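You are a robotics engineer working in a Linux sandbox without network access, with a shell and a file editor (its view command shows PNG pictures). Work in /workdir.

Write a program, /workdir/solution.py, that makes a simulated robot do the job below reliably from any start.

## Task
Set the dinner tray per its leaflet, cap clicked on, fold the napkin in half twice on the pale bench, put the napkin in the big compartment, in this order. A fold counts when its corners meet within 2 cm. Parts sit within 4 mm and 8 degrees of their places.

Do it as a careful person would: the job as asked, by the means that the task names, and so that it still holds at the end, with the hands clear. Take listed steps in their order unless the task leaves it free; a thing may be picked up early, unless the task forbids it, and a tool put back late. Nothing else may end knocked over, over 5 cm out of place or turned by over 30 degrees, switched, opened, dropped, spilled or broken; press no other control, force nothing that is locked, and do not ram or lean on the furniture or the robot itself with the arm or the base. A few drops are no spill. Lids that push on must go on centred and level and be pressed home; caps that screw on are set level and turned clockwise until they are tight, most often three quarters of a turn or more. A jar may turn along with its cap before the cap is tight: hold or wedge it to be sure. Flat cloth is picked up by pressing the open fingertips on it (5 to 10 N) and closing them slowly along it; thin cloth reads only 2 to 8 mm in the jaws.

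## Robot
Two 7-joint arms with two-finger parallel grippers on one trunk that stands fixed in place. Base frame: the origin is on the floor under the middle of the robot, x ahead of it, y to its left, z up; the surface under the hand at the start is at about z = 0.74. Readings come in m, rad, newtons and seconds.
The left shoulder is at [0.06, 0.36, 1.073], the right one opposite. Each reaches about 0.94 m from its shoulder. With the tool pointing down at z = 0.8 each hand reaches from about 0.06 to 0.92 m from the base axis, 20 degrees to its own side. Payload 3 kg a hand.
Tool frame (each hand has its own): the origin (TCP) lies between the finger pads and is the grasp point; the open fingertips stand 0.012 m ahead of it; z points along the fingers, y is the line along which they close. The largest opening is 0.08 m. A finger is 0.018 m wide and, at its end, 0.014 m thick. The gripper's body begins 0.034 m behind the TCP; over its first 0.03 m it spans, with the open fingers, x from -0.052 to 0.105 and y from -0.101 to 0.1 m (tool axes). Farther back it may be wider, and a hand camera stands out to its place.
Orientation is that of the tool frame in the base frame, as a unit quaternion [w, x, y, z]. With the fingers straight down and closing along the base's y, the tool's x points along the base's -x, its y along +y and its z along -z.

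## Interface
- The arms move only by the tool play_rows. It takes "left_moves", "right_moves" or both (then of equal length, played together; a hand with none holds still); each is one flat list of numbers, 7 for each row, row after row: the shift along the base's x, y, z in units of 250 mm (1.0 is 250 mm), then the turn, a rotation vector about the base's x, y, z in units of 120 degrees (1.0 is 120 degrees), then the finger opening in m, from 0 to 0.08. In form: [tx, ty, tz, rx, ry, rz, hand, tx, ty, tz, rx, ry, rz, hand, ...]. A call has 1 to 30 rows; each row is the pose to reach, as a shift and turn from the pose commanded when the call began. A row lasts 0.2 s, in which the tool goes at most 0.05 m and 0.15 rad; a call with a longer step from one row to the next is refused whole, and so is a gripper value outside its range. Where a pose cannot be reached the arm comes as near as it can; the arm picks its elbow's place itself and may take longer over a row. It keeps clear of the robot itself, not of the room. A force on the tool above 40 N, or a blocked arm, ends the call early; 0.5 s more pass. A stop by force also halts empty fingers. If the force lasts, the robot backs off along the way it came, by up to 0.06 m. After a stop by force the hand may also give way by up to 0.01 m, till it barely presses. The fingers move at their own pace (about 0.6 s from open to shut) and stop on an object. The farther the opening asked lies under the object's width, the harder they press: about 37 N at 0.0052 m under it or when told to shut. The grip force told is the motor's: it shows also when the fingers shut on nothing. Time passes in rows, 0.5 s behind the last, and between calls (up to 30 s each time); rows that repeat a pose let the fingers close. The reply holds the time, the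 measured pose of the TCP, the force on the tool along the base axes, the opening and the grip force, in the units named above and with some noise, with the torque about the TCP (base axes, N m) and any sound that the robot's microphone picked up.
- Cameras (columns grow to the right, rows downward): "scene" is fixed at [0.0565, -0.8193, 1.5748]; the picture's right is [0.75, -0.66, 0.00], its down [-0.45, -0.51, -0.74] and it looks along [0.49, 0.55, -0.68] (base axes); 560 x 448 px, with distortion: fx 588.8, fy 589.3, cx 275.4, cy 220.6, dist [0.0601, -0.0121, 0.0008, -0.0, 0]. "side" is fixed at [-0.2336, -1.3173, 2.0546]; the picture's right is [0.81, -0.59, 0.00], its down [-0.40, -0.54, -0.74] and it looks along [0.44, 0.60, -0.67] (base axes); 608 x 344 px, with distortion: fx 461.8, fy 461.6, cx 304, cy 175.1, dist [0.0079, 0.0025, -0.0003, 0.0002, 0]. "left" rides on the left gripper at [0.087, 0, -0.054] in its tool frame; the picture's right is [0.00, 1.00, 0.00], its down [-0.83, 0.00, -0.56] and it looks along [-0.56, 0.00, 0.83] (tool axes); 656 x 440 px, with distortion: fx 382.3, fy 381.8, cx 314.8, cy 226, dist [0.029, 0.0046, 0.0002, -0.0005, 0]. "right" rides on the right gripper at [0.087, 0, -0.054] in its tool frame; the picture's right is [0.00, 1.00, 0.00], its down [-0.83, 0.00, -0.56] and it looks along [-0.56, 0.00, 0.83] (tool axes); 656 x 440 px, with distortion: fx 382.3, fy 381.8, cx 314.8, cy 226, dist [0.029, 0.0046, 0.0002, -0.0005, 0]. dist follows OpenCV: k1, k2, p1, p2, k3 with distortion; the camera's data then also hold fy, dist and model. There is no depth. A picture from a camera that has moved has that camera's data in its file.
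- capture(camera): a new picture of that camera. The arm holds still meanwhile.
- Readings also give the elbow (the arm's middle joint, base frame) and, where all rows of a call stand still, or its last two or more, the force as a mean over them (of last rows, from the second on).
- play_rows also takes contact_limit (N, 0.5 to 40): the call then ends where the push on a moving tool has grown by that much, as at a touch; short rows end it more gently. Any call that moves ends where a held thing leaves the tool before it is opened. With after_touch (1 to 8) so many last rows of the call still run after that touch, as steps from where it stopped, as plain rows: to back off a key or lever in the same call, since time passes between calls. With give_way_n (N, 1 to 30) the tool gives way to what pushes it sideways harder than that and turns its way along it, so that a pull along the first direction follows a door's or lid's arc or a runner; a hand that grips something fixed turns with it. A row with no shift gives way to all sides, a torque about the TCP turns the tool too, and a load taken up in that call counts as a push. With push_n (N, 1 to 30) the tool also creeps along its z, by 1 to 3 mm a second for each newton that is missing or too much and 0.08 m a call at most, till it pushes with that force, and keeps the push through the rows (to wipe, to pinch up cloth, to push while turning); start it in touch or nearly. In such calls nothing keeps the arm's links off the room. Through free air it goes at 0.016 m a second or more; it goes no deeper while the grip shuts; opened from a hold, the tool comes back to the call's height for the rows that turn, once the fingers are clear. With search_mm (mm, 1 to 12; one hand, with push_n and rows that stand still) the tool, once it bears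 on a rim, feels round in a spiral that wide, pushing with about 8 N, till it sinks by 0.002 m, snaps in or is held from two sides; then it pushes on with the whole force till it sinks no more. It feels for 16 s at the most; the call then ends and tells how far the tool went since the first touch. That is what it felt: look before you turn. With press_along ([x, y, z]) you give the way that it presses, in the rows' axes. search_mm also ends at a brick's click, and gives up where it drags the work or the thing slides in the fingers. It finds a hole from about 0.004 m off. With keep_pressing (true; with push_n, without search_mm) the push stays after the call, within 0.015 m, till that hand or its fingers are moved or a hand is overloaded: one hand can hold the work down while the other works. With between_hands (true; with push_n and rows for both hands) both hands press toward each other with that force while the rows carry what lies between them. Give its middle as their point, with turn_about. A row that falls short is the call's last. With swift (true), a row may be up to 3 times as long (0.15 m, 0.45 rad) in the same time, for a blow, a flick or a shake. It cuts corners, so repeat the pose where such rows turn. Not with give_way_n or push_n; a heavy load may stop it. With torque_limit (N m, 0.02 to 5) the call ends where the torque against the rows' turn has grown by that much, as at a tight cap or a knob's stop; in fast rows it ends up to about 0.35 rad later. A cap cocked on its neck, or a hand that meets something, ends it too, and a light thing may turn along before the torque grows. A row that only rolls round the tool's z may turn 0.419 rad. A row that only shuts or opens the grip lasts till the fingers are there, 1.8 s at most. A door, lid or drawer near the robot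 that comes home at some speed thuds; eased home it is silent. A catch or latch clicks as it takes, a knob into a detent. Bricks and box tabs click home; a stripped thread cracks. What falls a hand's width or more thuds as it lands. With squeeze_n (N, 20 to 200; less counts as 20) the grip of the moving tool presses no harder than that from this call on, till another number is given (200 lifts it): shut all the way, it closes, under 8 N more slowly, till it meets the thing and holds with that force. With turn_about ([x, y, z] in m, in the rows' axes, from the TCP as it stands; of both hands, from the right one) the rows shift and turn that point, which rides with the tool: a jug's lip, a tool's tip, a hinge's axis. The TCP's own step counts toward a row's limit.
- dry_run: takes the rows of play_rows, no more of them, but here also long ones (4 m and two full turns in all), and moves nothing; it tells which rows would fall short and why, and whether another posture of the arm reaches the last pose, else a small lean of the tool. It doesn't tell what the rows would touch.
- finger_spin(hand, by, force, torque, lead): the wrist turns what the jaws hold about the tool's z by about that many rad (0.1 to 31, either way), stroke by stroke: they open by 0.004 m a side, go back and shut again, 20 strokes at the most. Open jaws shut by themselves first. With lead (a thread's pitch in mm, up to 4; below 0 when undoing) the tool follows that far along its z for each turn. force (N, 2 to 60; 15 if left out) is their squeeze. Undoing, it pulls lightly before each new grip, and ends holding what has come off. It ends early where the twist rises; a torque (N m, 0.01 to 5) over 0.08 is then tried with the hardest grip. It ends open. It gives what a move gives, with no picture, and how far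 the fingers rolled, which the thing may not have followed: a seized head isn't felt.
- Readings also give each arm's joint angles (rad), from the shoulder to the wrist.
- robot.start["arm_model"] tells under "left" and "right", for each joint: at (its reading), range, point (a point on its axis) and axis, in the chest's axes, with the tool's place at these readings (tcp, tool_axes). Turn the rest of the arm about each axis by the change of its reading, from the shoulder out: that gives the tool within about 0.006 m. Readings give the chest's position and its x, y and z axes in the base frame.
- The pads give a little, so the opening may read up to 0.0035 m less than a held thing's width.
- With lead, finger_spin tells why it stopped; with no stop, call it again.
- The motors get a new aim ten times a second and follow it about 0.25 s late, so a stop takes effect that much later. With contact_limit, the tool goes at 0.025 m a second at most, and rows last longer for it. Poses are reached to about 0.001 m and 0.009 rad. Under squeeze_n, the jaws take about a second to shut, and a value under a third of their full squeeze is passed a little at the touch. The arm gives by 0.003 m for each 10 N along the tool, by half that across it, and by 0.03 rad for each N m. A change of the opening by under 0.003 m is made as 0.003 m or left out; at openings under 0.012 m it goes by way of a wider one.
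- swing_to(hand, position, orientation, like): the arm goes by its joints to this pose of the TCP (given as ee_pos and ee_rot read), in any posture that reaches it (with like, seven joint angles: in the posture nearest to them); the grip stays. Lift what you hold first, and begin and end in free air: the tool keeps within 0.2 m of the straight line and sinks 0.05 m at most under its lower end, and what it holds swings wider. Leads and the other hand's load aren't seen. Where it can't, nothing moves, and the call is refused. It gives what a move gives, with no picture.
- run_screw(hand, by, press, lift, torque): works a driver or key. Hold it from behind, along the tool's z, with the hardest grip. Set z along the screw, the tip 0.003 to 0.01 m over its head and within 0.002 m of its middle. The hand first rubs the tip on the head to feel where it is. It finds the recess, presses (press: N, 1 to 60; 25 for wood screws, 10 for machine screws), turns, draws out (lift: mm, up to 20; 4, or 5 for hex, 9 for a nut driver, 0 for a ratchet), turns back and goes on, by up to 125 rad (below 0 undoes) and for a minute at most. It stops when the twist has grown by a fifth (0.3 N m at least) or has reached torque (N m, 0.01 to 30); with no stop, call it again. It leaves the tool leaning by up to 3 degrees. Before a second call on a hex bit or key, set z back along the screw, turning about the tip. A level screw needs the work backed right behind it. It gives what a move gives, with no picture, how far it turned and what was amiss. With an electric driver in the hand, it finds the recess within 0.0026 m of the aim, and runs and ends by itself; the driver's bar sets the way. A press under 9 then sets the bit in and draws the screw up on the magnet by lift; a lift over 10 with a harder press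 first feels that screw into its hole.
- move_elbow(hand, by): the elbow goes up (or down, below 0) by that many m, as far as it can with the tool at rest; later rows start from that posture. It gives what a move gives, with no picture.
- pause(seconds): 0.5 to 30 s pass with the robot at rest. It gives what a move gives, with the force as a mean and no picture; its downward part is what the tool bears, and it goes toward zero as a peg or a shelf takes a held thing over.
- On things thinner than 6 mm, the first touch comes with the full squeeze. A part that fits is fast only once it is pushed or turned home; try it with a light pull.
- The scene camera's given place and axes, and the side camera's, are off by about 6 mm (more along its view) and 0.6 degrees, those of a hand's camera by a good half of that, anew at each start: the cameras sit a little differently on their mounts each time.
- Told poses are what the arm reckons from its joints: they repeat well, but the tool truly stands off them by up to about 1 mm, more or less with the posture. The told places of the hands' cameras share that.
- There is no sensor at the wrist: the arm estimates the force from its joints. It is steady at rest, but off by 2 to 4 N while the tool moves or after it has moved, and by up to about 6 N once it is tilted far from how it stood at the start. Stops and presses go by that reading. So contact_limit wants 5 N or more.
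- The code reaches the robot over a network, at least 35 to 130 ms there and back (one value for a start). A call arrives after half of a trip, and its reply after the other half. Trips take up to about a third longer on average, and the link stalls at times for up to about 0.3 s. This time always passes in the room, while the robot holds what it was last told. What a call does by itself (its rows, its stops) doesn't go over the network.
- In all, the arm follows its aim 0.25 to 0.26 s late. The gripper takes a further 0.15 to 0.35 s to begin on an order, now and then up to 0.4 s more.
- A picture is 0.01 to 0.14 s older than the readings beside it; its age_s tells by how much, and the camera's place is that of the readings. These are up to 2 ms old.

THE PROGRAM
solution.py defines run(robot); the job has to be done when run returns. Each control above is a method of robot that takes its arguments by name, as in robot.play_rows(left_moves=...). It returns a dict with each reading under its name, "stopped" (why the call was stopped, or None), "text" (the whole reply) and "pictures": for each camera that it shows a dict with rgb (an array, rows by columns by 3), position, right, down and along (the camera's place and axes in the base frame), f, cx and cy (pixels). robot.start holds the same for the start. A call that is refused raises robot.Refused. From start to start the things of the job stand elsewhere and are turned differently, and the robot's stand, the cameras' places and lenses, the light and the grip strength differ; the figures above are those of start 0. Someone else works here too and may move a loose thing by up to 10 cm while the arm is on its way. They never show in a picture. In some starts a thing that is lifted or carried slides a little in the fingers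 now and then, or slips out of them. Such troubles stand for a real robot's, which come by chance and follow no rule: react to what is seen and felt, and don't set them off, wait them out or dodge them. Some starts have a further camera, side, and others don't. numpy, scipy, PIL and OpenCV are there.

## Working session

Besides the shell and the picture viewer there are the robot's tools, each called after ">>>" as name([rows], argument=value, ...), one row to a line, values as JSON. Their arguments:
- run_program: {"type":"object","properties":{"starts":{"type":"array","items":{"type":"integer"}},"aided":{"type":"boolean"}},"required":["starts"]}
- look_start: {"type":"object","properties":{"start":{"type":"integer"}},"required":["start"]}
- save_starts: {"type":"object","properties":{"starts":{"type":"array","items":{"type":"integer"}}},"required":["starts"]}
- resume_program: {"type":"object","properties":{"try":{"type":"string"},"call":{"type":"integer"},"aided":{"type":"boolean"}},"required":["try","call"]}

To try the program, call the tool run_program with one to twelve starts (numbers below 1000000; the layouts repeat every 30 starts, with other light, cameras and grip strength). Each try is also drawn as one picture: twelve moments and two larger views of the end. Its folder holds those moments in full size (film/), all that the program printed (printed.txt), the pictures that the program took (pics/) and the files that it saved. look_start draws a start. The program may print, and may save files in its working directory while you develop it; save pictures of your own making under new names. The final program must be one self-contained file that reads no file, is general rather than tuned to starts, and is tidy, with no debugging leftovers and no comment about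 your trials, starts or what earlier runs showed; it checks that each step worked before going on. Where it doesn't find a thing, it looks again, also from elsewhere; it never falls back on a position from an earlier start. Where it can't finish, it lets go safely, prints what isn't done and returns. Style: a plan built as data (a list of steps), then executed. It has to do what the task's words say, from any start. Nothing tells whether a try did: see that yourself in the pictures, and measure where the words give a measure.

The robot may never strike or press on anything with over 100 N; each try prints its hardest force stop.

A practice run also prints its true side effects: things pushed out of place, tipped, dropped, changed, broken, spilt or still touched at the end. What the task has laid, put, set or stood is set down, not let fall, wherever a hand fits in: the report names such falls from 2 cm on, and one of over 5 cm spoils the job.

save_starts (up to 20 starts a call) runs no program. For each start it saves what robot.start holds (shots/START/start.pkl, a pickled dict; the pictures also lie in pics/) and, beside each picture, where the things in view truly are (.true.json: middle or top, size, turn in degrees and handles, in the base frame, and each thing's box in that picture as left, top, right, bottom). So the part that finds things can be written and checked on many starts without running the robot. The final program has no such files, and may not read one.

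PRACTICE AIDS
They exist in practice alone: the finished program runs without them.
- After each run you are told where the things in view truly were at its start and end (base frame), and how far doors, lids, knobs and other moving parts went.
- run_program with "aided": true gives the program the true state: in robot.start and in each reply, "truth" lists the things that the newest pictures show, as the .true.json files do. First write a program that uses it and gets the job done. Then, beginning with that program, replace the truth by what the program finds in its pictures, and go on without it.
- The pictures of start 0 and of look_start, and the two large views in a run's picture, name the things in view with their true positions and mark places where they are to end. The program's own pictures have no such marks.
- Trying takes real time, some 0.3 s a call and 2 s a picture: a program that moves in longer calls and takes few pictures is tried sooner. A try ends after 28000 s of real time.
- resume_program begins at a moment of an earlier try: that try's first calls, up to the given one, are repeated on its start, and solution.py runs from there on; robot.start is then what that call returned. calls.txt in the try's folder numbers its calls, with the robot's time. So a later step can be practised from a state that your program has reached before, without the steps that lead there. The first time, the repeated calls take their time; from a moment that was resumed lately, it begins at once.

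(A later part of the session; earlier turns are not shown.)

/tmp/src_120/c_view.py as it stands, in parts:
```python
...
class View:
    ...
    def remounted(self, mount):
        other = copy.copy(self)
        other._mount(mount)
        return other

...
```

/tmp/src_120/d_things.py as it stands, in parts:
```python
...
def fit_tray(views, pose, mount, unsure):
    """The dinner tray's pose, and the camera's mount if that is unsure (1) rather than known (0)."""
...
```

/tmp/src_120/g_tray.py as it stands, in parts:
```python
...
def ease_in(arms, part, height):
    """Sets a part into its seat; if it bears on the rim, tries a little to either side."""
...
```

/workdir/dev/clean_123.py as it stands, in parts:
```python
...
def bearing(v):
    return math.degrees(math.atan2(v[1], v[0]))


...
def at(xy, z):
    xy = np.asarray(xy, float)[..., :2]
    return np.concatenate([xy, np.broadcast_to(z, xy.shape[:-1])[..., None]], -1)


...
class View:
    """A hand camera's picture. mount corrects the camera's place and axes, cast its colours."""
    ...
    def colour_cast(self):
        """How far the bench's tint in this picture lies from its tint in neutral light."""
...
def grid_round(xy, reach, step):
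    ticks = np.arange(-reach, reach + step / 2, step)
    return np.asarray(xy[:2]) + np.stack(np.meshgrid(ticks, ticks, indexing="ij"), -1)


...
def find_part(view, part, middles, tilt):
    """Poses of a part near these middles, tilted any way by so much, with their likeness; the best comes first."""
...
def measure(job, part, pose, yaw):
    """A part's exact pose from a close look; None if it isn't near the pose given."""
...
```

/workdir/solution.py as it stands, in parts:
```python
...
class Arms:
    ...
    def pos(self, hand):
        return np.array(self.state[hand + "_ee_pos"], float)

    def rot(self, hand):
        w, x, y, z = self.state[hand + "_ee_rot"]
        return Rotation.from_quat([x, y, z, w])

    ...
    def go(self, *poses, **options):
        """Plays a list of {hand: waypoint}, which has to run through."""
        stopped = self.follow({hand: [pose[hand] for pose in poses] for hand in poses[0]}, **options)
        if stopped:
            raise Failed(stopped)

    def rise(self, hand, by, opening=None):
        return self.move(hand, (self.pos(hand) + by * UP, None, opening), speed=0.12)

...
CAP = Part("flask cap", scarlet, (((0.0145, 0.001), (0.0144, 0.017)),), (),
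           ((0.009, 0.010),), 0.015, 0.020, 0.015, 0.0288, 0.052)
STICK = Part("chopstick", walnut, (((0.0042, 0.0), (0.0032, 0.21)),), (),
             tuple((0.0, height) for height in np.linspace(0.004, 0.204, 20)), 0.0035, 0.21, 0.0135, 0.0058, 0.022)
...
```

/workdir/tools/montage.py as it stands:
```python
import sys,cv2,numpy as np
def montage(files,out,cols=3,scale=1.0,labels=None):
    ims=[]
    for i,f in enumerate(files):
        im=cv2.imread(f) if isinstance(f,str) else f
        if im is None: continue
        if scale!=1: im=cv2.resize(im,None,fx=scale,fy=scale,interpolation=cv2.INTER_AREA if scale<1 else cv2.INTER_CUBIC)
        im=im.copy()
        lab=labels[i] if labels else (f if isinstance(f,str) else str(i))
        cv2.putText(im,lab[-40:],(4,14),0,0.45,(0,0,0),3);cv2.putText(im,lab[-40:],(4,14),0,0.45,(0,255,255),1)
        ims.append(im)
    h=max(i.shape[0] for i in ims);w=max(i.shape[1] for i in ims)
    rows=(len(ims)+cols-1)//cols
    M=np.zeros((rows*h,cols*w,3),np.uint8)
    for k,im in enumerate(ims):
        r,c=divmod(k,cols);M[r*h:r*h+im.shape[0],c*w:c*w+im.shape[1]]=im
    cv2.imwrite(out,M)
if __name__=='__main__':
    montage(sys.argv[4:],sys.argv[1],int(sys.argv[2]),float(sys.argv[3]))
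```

View /workdir/view/m.png

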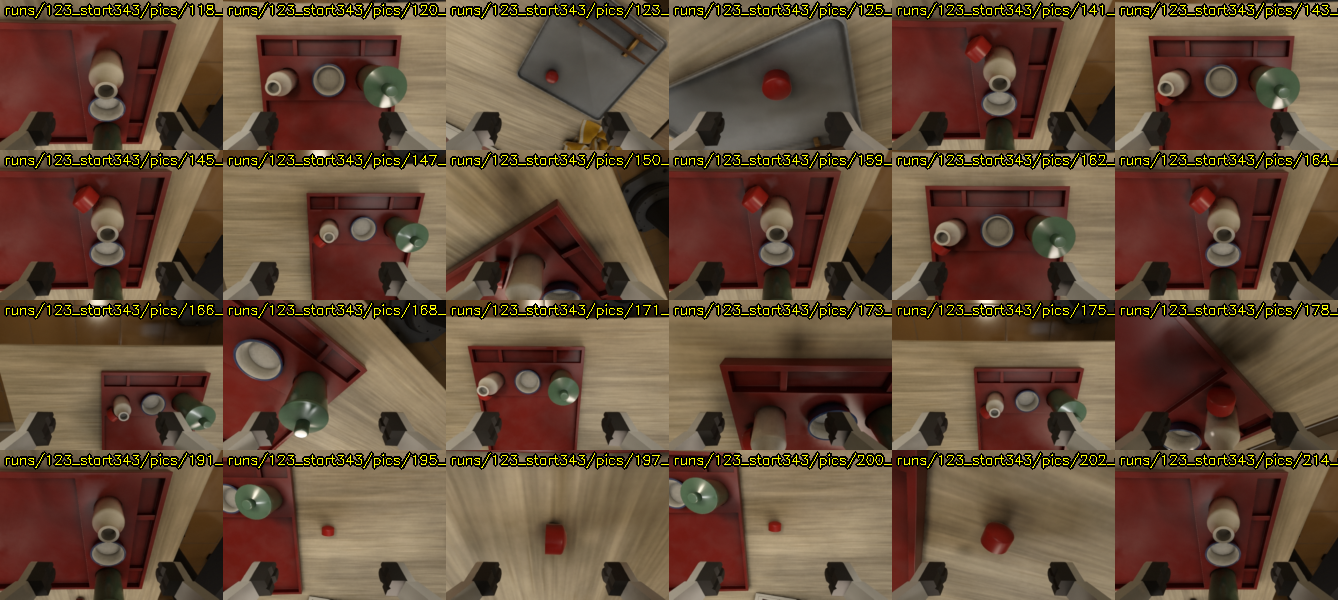

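View /workdir/view/m2.png

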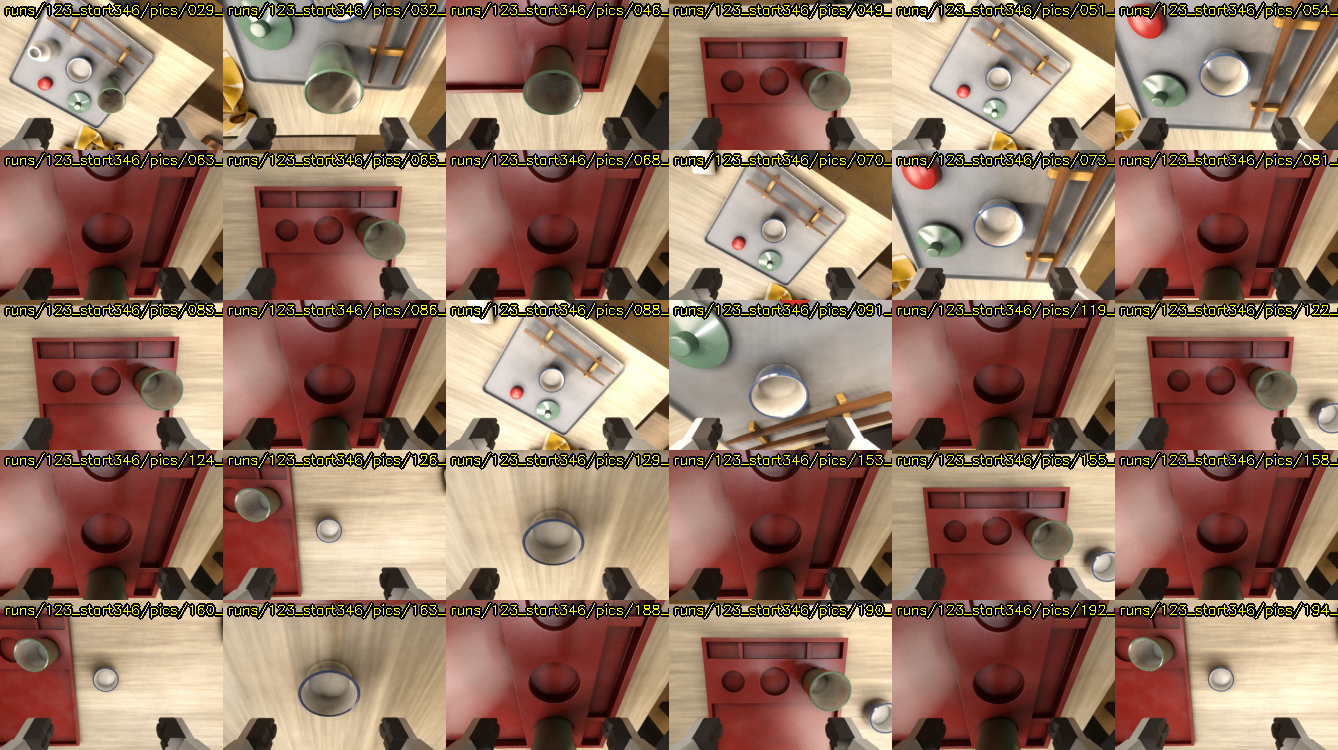

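```bash
cd /workdir; cat > /tmp/d346.py <<'E'
import sys,glob,json,numpy as np,cv2
sys.path.insert(0,'/workdir/dev')
import clean_123 as S
np.set_printoptions(precision=4,suppress=True,linewidth=160)
P='/workdir/runs/123_start346/pics/'
def load(n,cast=None,op=0.08):
    f=P+'%03d_right'%n; d=json.load(open(f+'.json')); d['rgb']=cv2.imread(f+'.png')[...,::-1].copy()
    return S.View(d,np.zeros(6),np.zeros(2) if cast is None else cast,op)
cast=load(4).colour_cast(); print('cast',cast,[load(n).colour_cast() for n in (6,49,126)])
for n,part,t in ((32,S.CUP,(.453,.199,.78)),(54,S.DISH,(.447,.118,.757)),(73,S.DISH,(.447,.118,.757)),(91,S.DISH,(.447,.118,.757)),(163,S.DISH,(.496,-.331,.7535)),(197,S.DISH,(.496,-.331,.7535))):
    v=load(n,cast); S.close_look=lambda *a:v
    r=S.measure(None,part,np.r_[t,0,0],0)
    print(n,r,'cam',v.origin,'yaw',round(S.bearing(v.axes[:2,0])-90),[(p[:3].round(4),round(float(s),2)) for p,s in S.find_part(v,part,S.at(S.grid_round(t,0.016,0.001).reshape(-1,2),t[2]),0)][:2])
E
timeout 40 python3 /tmp/d346.py; awk 'NR>=26&&NR<=136{printf "%s:%.1f%s ",$1,$2-p,($4=="capture"?"C":($4=="play_rows"?"":$4))} {p=$2}' runs/123_start346/calls.txt; echo; echo; awk 'NR>=26&&NR<=66{printf "%s:%.1f%s ",$1,$2-p,($4=="capture"?"C":($4=="play_rows"?"":$4))} {p=$2}' runs/120_start316/calls.txt; P=runs/123_start346/pics; python3 tools/montage.py view/m.png 2 0.8 $P/054_right.png $P/163_right.png
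```

```text
cast [-0.0146  0.0484] [array([-0.0117,  0.0313]), array([-0.013 ,  0.0438]), array([-0.0198,  0.0613])]
32 [   0.4571    0.2014    0.78      0.3517 -169.0207] cam [0.4579 0.1159 0.9096] yaw 90 [(array([0.4571, 0.2014, 0.78  ]), 0.87)]
54 [   0.4494    0.1177    0.7572    0.0555 -136.5813] cam [0.4521 0.0349 0.8913] yaw -270 [(array([0.4494, 0.1177, 0.7572]), 1.0)]
73 [  0.4495   0.1176   0.7571   0.2326 116.4437] cam [0.4493 0.0334 0.8917] yaw -270 [(array([0.4495, 0.1176, 0.7571]), 1.0)]
91 [  0.4496   0.1198   0.7571   0.4301 102.6127] cam [0.5278 0.0787 0.8649] yaw -210 [(array([0.4496, 0.1198, 0.7571]), 0.99)]
163 [   0.4963   -0.326     0.7538    0.597  -116.08  ] cam [ 0.496  -0.411   0.8597] yaw -270 [(array([ 0.4963, -0.326 ,  0.7538]), 0.98)]
197 [   0.4968   -0.3257    0.7538    0.5997 -118.4317] cam [ 0.4963 -0.4101  0.8607] yaw -270 [(array([ 0.4968, -0.3257,  0.7538]), 0.96)]
26:3.5 27:2.2 28:1.3 29:2.3 30:4.0 31:3.8 32:2.1 33:1.2 34:1.1 35:1.4 36:0.1C 37:6.5 38:0.0C 39:4.1 40:0.1C 41:15.7 42:0.1C 43:5.0 44:1.8 45:0.9 46:1.0 47:4.3 48:3.6 49:0.0C 50:4.0 51:0.0C 52:4.4 53:0.1C 54:4.1 55:0.1C 56:16.6 57:0.0C 58:4.7 59:1.8 60:1.0 61:0.9 62:4.3 63:3.6 64:0.1C 65:3.9 66:0.1C 67:4.5 68:0.0C 69:4.2 70:0.1C 71:18.7 72:0.1C 73:3.5 74:1.8 75:1.8 76:2.0 77:4.8 78:4.7 79:1.9 80:0.7 81:0.8 82:1.1 83:0.8 84:0.8 85:1.2 86:1.0 87:1.2 88:4.8 89:2.0 90:1.2 91:0.9 92:1.2 93:0.9 94:2.3swing_to 95:3.4 96:3.6 97:0.0C 98:4.0 99:0.0C 100:4.5 101:0.0C 102:3.8 103:0.0C 104:16.0 105:0.0C 106:4.6 107:1.5 108:2.0 109:1.3 110:4.0 111:1.9 112:0.8 113:0.7 114:1.2 115:0.7 116:0.8 117:1.2 118:0.9 119:1.3 120:5.3 121:2.0 122:1.1 123:1.0 124:1.1 125:3.4 126:3.6 127:0.0C 128:4.0 129:0.1C 130:4.4 131:0.1C 132:3.8 133:0.0C 134:15.9 135:0.1C 136:4.2 

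26:12.2 27:0.0C 28:4.6 29:2.2 30:1.3 31:2.0 32:4.7 33:4.8 34:2.2 35:1.1 36:1.2 37:1.2 38:1.8swing_to 39:1.4 40:0.0C 41:7.0 42:0.1C 43:4.0 44:0.1C 45:13.4 46:0.1C 47:5.4 48:1.6 49:1.3 50:2.0 51:4.7 52:4.8 53:0.7 54:2.0 55:1.1 56:1.3 57:1.2 58:2.1swing_to 59:1.6 60:0.0C 61:7.4 62:0.1C 63:4.4 64:0.1C 65:19.0 66:0.0C 
```

View /workdir/view/m.png

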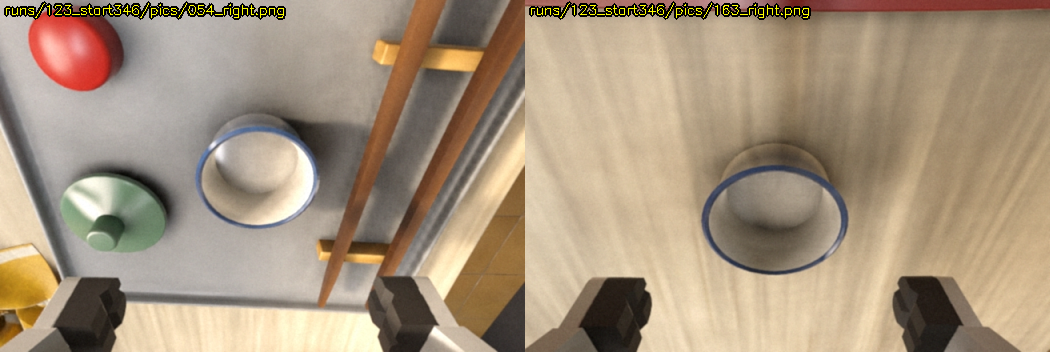

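```bash
cd /workdir; cat > /tmp/d2.py <<'E'
exec(open('/tmp/d346.py').read().split("for n,part")[0])
views=[load(n,cast) for n in (4,6,9,11,13,16,18)]
tray,mount,tr=S.fit_tray(views,np.array([.521,-.525,0]),np.zeros(6),1); print(tray,mount,tr)
for n in (49,122,190):
    v=load(n,cast).remounted(mount); print(n,S.fit_tray([v],tray,mount,0)[::2])
for n,part,t in ((46,S.CUP,(.43,-.45,.781)),(54,S.DISH,(.447,.118,.757)),(197,S.DISH,(.496,-.331,.7535))):
    v=load(n,cast).remounted(mount); print(n,t,[(p[:3].round(4),round(float(s),2)) for p,s in S.find_part(v,part,S.at(S.grid_round(t,0.012,0.001).reshape(-1,2),t[2]),0)][:1])
for n in (26,51):
    v=load(n,cast).remounted(mount); g=S.grid_round((.375,.125),0.04,0.002).reshape(-1,2)
    print('sticks',n,[(p[:3].round(3),round(float(s),2)) for p,s in S.find_part(v,S.STICK,S.at(g,.759),90)][:3])
E
timeout 25 python3 /tmp/d2.py; grep -n "def walnut" -A5 src/*.py; grep -n "def lowest" -A16 src/f_job.py
```

```text
cast [-0.0146  0.0484] [array([-0.0117,  0.0313]), array([-0.013 ,  0.0438]), array([-0.0198,  0.0613])]
[ 0.5234 -0.524  -0.2224] [0.0012 0.0013 0.0034 0.0012 0.0033 0.0038] 0.8733040984169107
49 (array([ 0.5236, -0.5243, -0.0959]), np.float64(0.7586004931853848))
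122 (array([ 0.5237, -0.5239, -0.105 ]), np.float64(0.7275865046738537))
190 (array([ 0.5243, -0.524 , -0.1964]), np.float64(0.7476396623273386))
46 (0.43, -0.45, 0.781) [(array([ 0.4309, -0.4485,  0.7811]), 0.9)]
54 (0.447, 0.118, 0.757) [(array([0.4478, 0.1196, 0.757 ]), 0.98)]
197 (0.496, -0.331, 0.7535) [(array([ 0.4952, -0.3243,  0.7533]), 0.99)]
sticks 26 [(array([0.394, 0.125, 0.759]), 0.8), (array([0.36 , 0.127, 0.759]), 0.79)]
sticks 51 [(array([0.395, 0.125, 0.759]), 0.84), (array([0.36 , 0.128, 0.759]), 0.82)]
src/e_parts.py:20:def walnut(view):
src/e_parts.py-21-    return ramp(view.red, 0.12, 0.2) * ramp(-view.red, -0.55, -0.42) * ramp(-view.light, 0.3, 0.55)
src/e_parts.py-22-
src/e_parts.py-23-
src/e_parts.py-24-# Every part is a solid of revolution; rings are (radius, height over the foot). cones: pairs of rings that
src/e_parts.py-25-# span its outline; marks: rings that show from above; paint: points that have its colour; grip: the TCP's
56:    def lowest(self, xy, yaw, underside, margin, without=None):
57-        """The lowest TCP height at which an upright hand, with these points as its underside, touches nothing."""
58-        return np.max(self.heights(placed(underside, (xy[0], xy[1], yaw)), margin, without) - underside[:, 2])
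59-
60-
61-def hand_underside(opening):
62-    """Points of the fingers, knuckles, body and camera of an upright hand at yaw 0, from its TCP."""
63-    boxes = ((-0.010, 0.010, opening / 2 + 0.015, -TIP), (-0.014, 0.014, opening / 2 + 0.024, 0.012),
64-             (-0.032, 0.032, 0.101, 0.034), (-0.107, 0.0, 0.024, 0.034))
65-    faces = [np.meshgrid(np.linspace(near, far, math.ceil((far - near) / 0.007) + 1),
66-                         np.linspace(-half, half, math.ceil(half / 0.0035) + 1), z) for near, far, half, z in boxes]
67-    return np.concatenate([np.stack(face, -1).reshape(-1, 3) for face in faces])
68-
69-
70-def park(arms, hand):
71-    if norm(arms.pos(hand) - PARKED[hand][0]) > 0.1:
72-        arms.travel(**{hand: PARKED[hand]})
```

```bash
cd /workdir; grep -n "def ease_in" -A45 src/g_tray.py; grep -n "ease_in\|job.tried" src/*.py; grep -n "def fill_seat" -A75 src/g_tray.py
```

```text
220:def ease_in(arms, part, height):
221-    """Sets a part into its seat; if it bears on the rim, tries a little to either side."""
222-    over = arms.pos("right")
223-    for shift in (0.0, 0.002, -0.002):
224-        if shift:
225-            arms.rise("right", 0.004)
226-            arms.go({"right": (at(over, arms.pos("right")[2]) + arms.rot("right").apply([shift, 0, 0]),)})
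227-        if set_down(arms, height) < {CAP: 0.012, STICK: 1}.get(part, 0.0045):
228-            return
229-    raise Failed(f"the {part.name} does not go into its seat")
230-
231-
232-def free_spot(job):
233-    return placed((-0.03, 0.2), job.tray)
234-
235-
236-def put_aside(job, part, pose):
237-    """Takes a part that may hang low in the fingers over the free bench."""
238-    if job.arms.holds("right"):
239-        job.arms.rise("right", 0.03)
240-        carry(job, part, pose, part.height + 0.005 if part is not STICK else 0.04, free_spot(job), job.arms.yaw("right"))
241-
242-
243-def stand_up(job, part, pose):
244-    """Stands the leaning or lying part in the hand on the free bench; held the wrong way, it is only turned round."""
245-    arms = job.arms
246-    from_top = lies(pose) and abs(wrap(arms.yaw("right") - pose[4])) > 90
247-    spot, grip = free_spot(job), min(part.grip, 0.6 * part.height)
248-    over = part.radius + 0.003 if lies(pose) else part.grip + 0.005
249-    carry(job, part, pose, over, spot, 90 if from_top else 0)
250-    if from_top:
251-        pitch = max(p for p in range(45, 81) if grip + (0.034, -0.035) @ heading(p) > 0.008 or p == 45)
252-        arms.go({"right": (at(spot, BENCH + grip + 0.02), down(90, pitch))}, speed=0.06, turn_speed=0.5)
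253-        over = np.array([part.radius, grip]) @ heading(pitch)
254-    set_down(arms, BENCH + over)
255-    arms.move("right", *[(None, None, min(WIDE, arms.opening("right") + 0.02))] * 3)
256-    back = arms.pos("right") - arms.rot("right").apply([0, 0, 0.045]) + 0.015 * UP
257-    arms.go({"right": (back,)}, {"right": (at(back, SAFE_HEIGHT + 0.03), down(arms.yaw("right")))}, speed=0.1)
258-    job.lost_at = spot
259-
260-
261-def press_home(arms):
262-    """Presses the cap in the hand on till it is heard to click."""
263-    for options in ({"push_n": 25}, {"push_n": 30, "search_mm": 4}):
264-        if not arms.snaps:
265-            arms.move("right", *[(None,)] * 8, **options)
src/g_tray.py:220:def ease_in(arms, part, height):
src/g_tray.py:319:        ease_in(arms, part, seat.foot + part.grip + raised + seat.drop + 0.005 * (part is STICK))
src/i_fold.py:209:    if job.tried[SMOOTH] % 2 == 0 and lengths(job.cloth)[0].min() < FLAT:
src/i_fold.py:225:    (along, across), tried = lengths(overlook(job, 0.42)), job.tried[SMOOTH]
src/i_fold.py:272:    arms, corners, bite = job.arms, job.cloth.corners, END_BITE + 0.003 * min(job.tried[FOLDED_TWICE] - 1, 2)
src/z_plan.py:38:        if job.tried[step.result] == step.tries:
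src/z_plan.py:41:        job.tried[step.result] += 1
301:def fill_seat(job, seat):
302-    arms, part = job.arms, seat.part
303-    for _ in range(3):
304-        pose = spot_part(job, seat)
305-        if off_seat(job, seat, pose) is not None:
306-            return press_down(arms, pose) if part is CAP else None
307-        if part is STICK and norm(pose[:2] - job.seat_pose(seat)[:2]) < 0.02 and pose[2] < SLOT_RIBS + 0.005:
308-            return nudge(job, seat, pose)
309-        raised = take(job, part, pose, seat.yaw)
310-        if part is STICK or pose[3] < 6:
311-            break
312-        stand_up(job, part, pose)
313-    else:
314-        raise Failed(f"the {part.name} does not stay upright")
315-    goal = job.seat_pose(seat)
316-    try:
317-        carry(job, part, pose, part.grip + raised, goal, seat.yaw + job.tray[2])
318-        arms.snaps = 0
319-        ease_in(arms, part, seat.foot + part.grip + raised + seat.drop + 0.005 * (part is STICK))
320-    except Failed:
321-        put_aside(job, part, pose)
322-        raise
323-    if part is CAP:
324-        press_home(arms)
325-    arms.move("right", (None, None, 0.0125 if part is STICK else arms.opening("right") + 0.014))
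326-    arms.rise("right", 0.06)
327-    job.lost_at = goal[:2]
328-
329-
330-def look_at_tray(job):
331-    """Follows the dinner tray, which stands loose; gives the picture."""
332-    for _ in range(2):
333-        view = job.look("right", looking_at(placed((-0.10, 0), job.tray), 0.25, 0, 24))
334-        job.tray, _, traced = fit_tray([view], job.tray, job.mount["right"], 0)
335-        if traced > 0.5:
336-            return view
337-        find_dinner_tray(job)
338-    raise Failed("the dinner tray does not show clearly")
339-
340-
341-def recheck_seats(job, view, covered=None):
342-    """Strikes the seats whose parts are neither in this picture nor in one from close by."""
343-    for seat in reversed(list(job.offsets)):
344-        if seat is not covered and seat not in [top.under for top in job.offsets]:
345-            pose, score = fit_part(view, seat.part, job.seat_pose(seat), 0.002)
346-            if score < 0.45 or off_seat(job, seat, pose) is None:
347-                pose = measure(job, seat.part, job.seat_pose(seat), seat.yaw + job.tray[2])
348-            if off_seat(job, seat, pose) is None:
349-                del job.offsets[seat]
350-                job.done.discard(seat)
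351-
352-
353-def check_seat(job, seat):
354-    """Looks whether a seat has been filled, and whether the earlier ones still are."""
355-    pose = measure(job, seat.part, job.seat_pose(seat), seat.yaw + job.tray[2])
356-    view = look_at_tray(job)
357-    recheck_seats(job, view, None if pose is None else seat.under)
358-    if off_seat(job, seat, pose) is not None and (seat is not CAP_SEAT or job.arms.snaps):
359-        job.offsets[seat] = off_seat(job, seat, pose)
360-        job.loose[seat.part] = [other for other in job.loose[seat.part] if apart(seat.part, other, pose) > 0.006]
361-        job.lost_at, job.in_vain = None, []
362-        job.done.add(seat)
363-
364-
```

```bash
cd /workdir; python3 - <<'E'
p='src/g_tray.py'
s=open(p).read()
s=s.replace('''def ease_in(arms, part, height):
    """Sets a part into its seat; if it bears on the rim, tries a little to either side."""
    over = arms.pos("right")
    for shift in (0.0, 0.002, -0.002):
        if shift:
            arms.rise("right", 0.004)
            arms.go({"right": (at(over, arms.pos("right")[2]) + arms.rot("right").apply([shift, 0, 0]),)})
''','''def ease_in(arms, part, height, widely):
    """Sets a part into its seat; if it bears on the rim, tries a little to the sides."""
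    over, shifts = arms.pos("right"), [(0, 0), (0.002, 0), (-0.002, 0)]
    if widely:
        shifts += [(0.0045, 0), (-0.0045, 0), (0, 0.003), (0, -0.003)]
    for shift in shifts:
        if any(shift):
            arms.rise("right", 0.004)
            arms.go({"right": (at(over, arms.pos("right")[2]) + arms.rot("right").apply([*shift, 0]),)})
''')
s=s.replace('''seat.drop + 0.005 * (part is STICK))''','''seat.drop + 0.005 * (part is STICK),
                widely=job.tried[seat] > 1 and part is not CAP)''')
open(p,'w').write(s)
E
grep -n "tried" src/*.py; grep -n "Step(" src/z_plan.py; tools/build.sh; python3 -c "
import solution as s
print([type(x.result).__name__ for x in s.PLAN][:10] if hasattr(s,'PLAN') else [n for n in dir(s) if 'plan' in n.lower()])"; diff dev/clean_123.py solution.py
```

```text
src/f_job.py:9:        self.tried = Counter()  # how often each result has been tried for
src/g_tray.py:322:                widely=job.tried[seat] > 1 and part is not CAP)
src/i_fold.py:209:    if job.tried[SMOOTH] % 2 == 0 and lengths(job.cloth)[0].min() < FLAT:
src/i_fold.py:225:    (along, across), tried = lengths(overlook(job, 0.42)), job.tried[SMOOTH]
src/i_fold.py:226:    if (along[1] if tried > 3 else min(*along, *across)) > FLAT - 0.008 * max(tried - 2, 0):
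src/i_fold.py:272:    arms, corners, bite = job.arms, job.cloth.corners, END_BITE + 0.003 * min(job.tried[FOLDED_TWICE] - 1, 2)
src/z_plan.py:38:        if job.tried[step.result] == step.tries:
src/z_plan.py:41:        job.tried[step.result] += 1
6:    Step("look round", SURVEYED, lambda job, _: survey(job), None, 3),
7:    Step("stand the tea cup in its well", CUP_SEAT, fill_seat, check_seat, 6),
8:    Step("stand the dipping dish in its well", DISH_SEAT, fill_seat, check_seat, 6),
9:    Step("put the lid on the cup", LID_SEAT, fill_seat, check_seat, 6),
10:    Step("stand the vinegar flask in its well", FLASK_SEAT, fill_seat, check_seat, 6),
11:    Step("click the cap on the flask", CAP_SEAT, fill_seat, check_seat, 6),
12:    Step("lay the first chopstick in the slot", INNER_STICK_SEAT, fill_seat, check_seat, 6),
13:    Step("lay the second chopstick in the slot", OUTER_STICK_SEAT, fill_seat, check_seat, 6),
14:    Step("spread the napkin on the bench", SPREAD, spread, check_spread, 2),
15:    Step("smooth the napkin", SMOOTH, smooth, check_smooth, 4),
16:    Step("fold the napkin in half", FOLDED_ONCE, fold_once, check_fold_once, 1),
17:    Step("fold it in half again", FOLDED_TWICE, fold_twice, check_fold_twice, 4),
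18:    Step("press the fold flat", PRESSED, press_hem, check_pressed, 2),
19:    Step("put the napkin in the big compartment", STOWED, stow, check_stowed, 1),
['str', 'Seat', 'Seat', 'Seat', 'Seat', 'Seat', 'Seat', 'Seat', 'str', 'str']
1059,1063c1059,1065
< def ease_in(arms, part, height):
<     """Sets a part into its seat; if it bears on the rim, tries a little to either side."""
<     over = arms.pos("right")
<     for shift in (0.0, 0.002, -0.002):
<         if shift:
---
> def ease_in(arms, part, height, widely):
>     """Sets a part into its seat; if it bears on the rim, tries a little to the sides."""
>     over, shifts = arms.pos("right"), [(0, 0), (0.002, 0), (-0.002, 0)]
>     if widely:
>         shifts += [(0.0045, 0), (-0.0045, 0), (0, 0.003), (0, -0.003)]
>     for shift in shifts:
>         if any(shift):
1065c1067
<             arms.go({"right": (at(over, arms.pos("right")[2]) + arms.rot("right").apply([shift, 0, 0]),)})
---
>             arms.go({"right": (at(over, arms.pos("right")[2]) + arms.rot("right").apply([*shift, 0]),)})
1158c1160,1161
<         ease_in(arms, part, seat.foot + part.grip + raised + seat.drop + 0.005 * (part is STICK))
---
>         ease_in(arms, part, seat.foot + part.grip + raised + seat.drop + 0.005 * (part is STICK),
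>                 widely=job.tried[seat] > 1 and part is not CAP)
```

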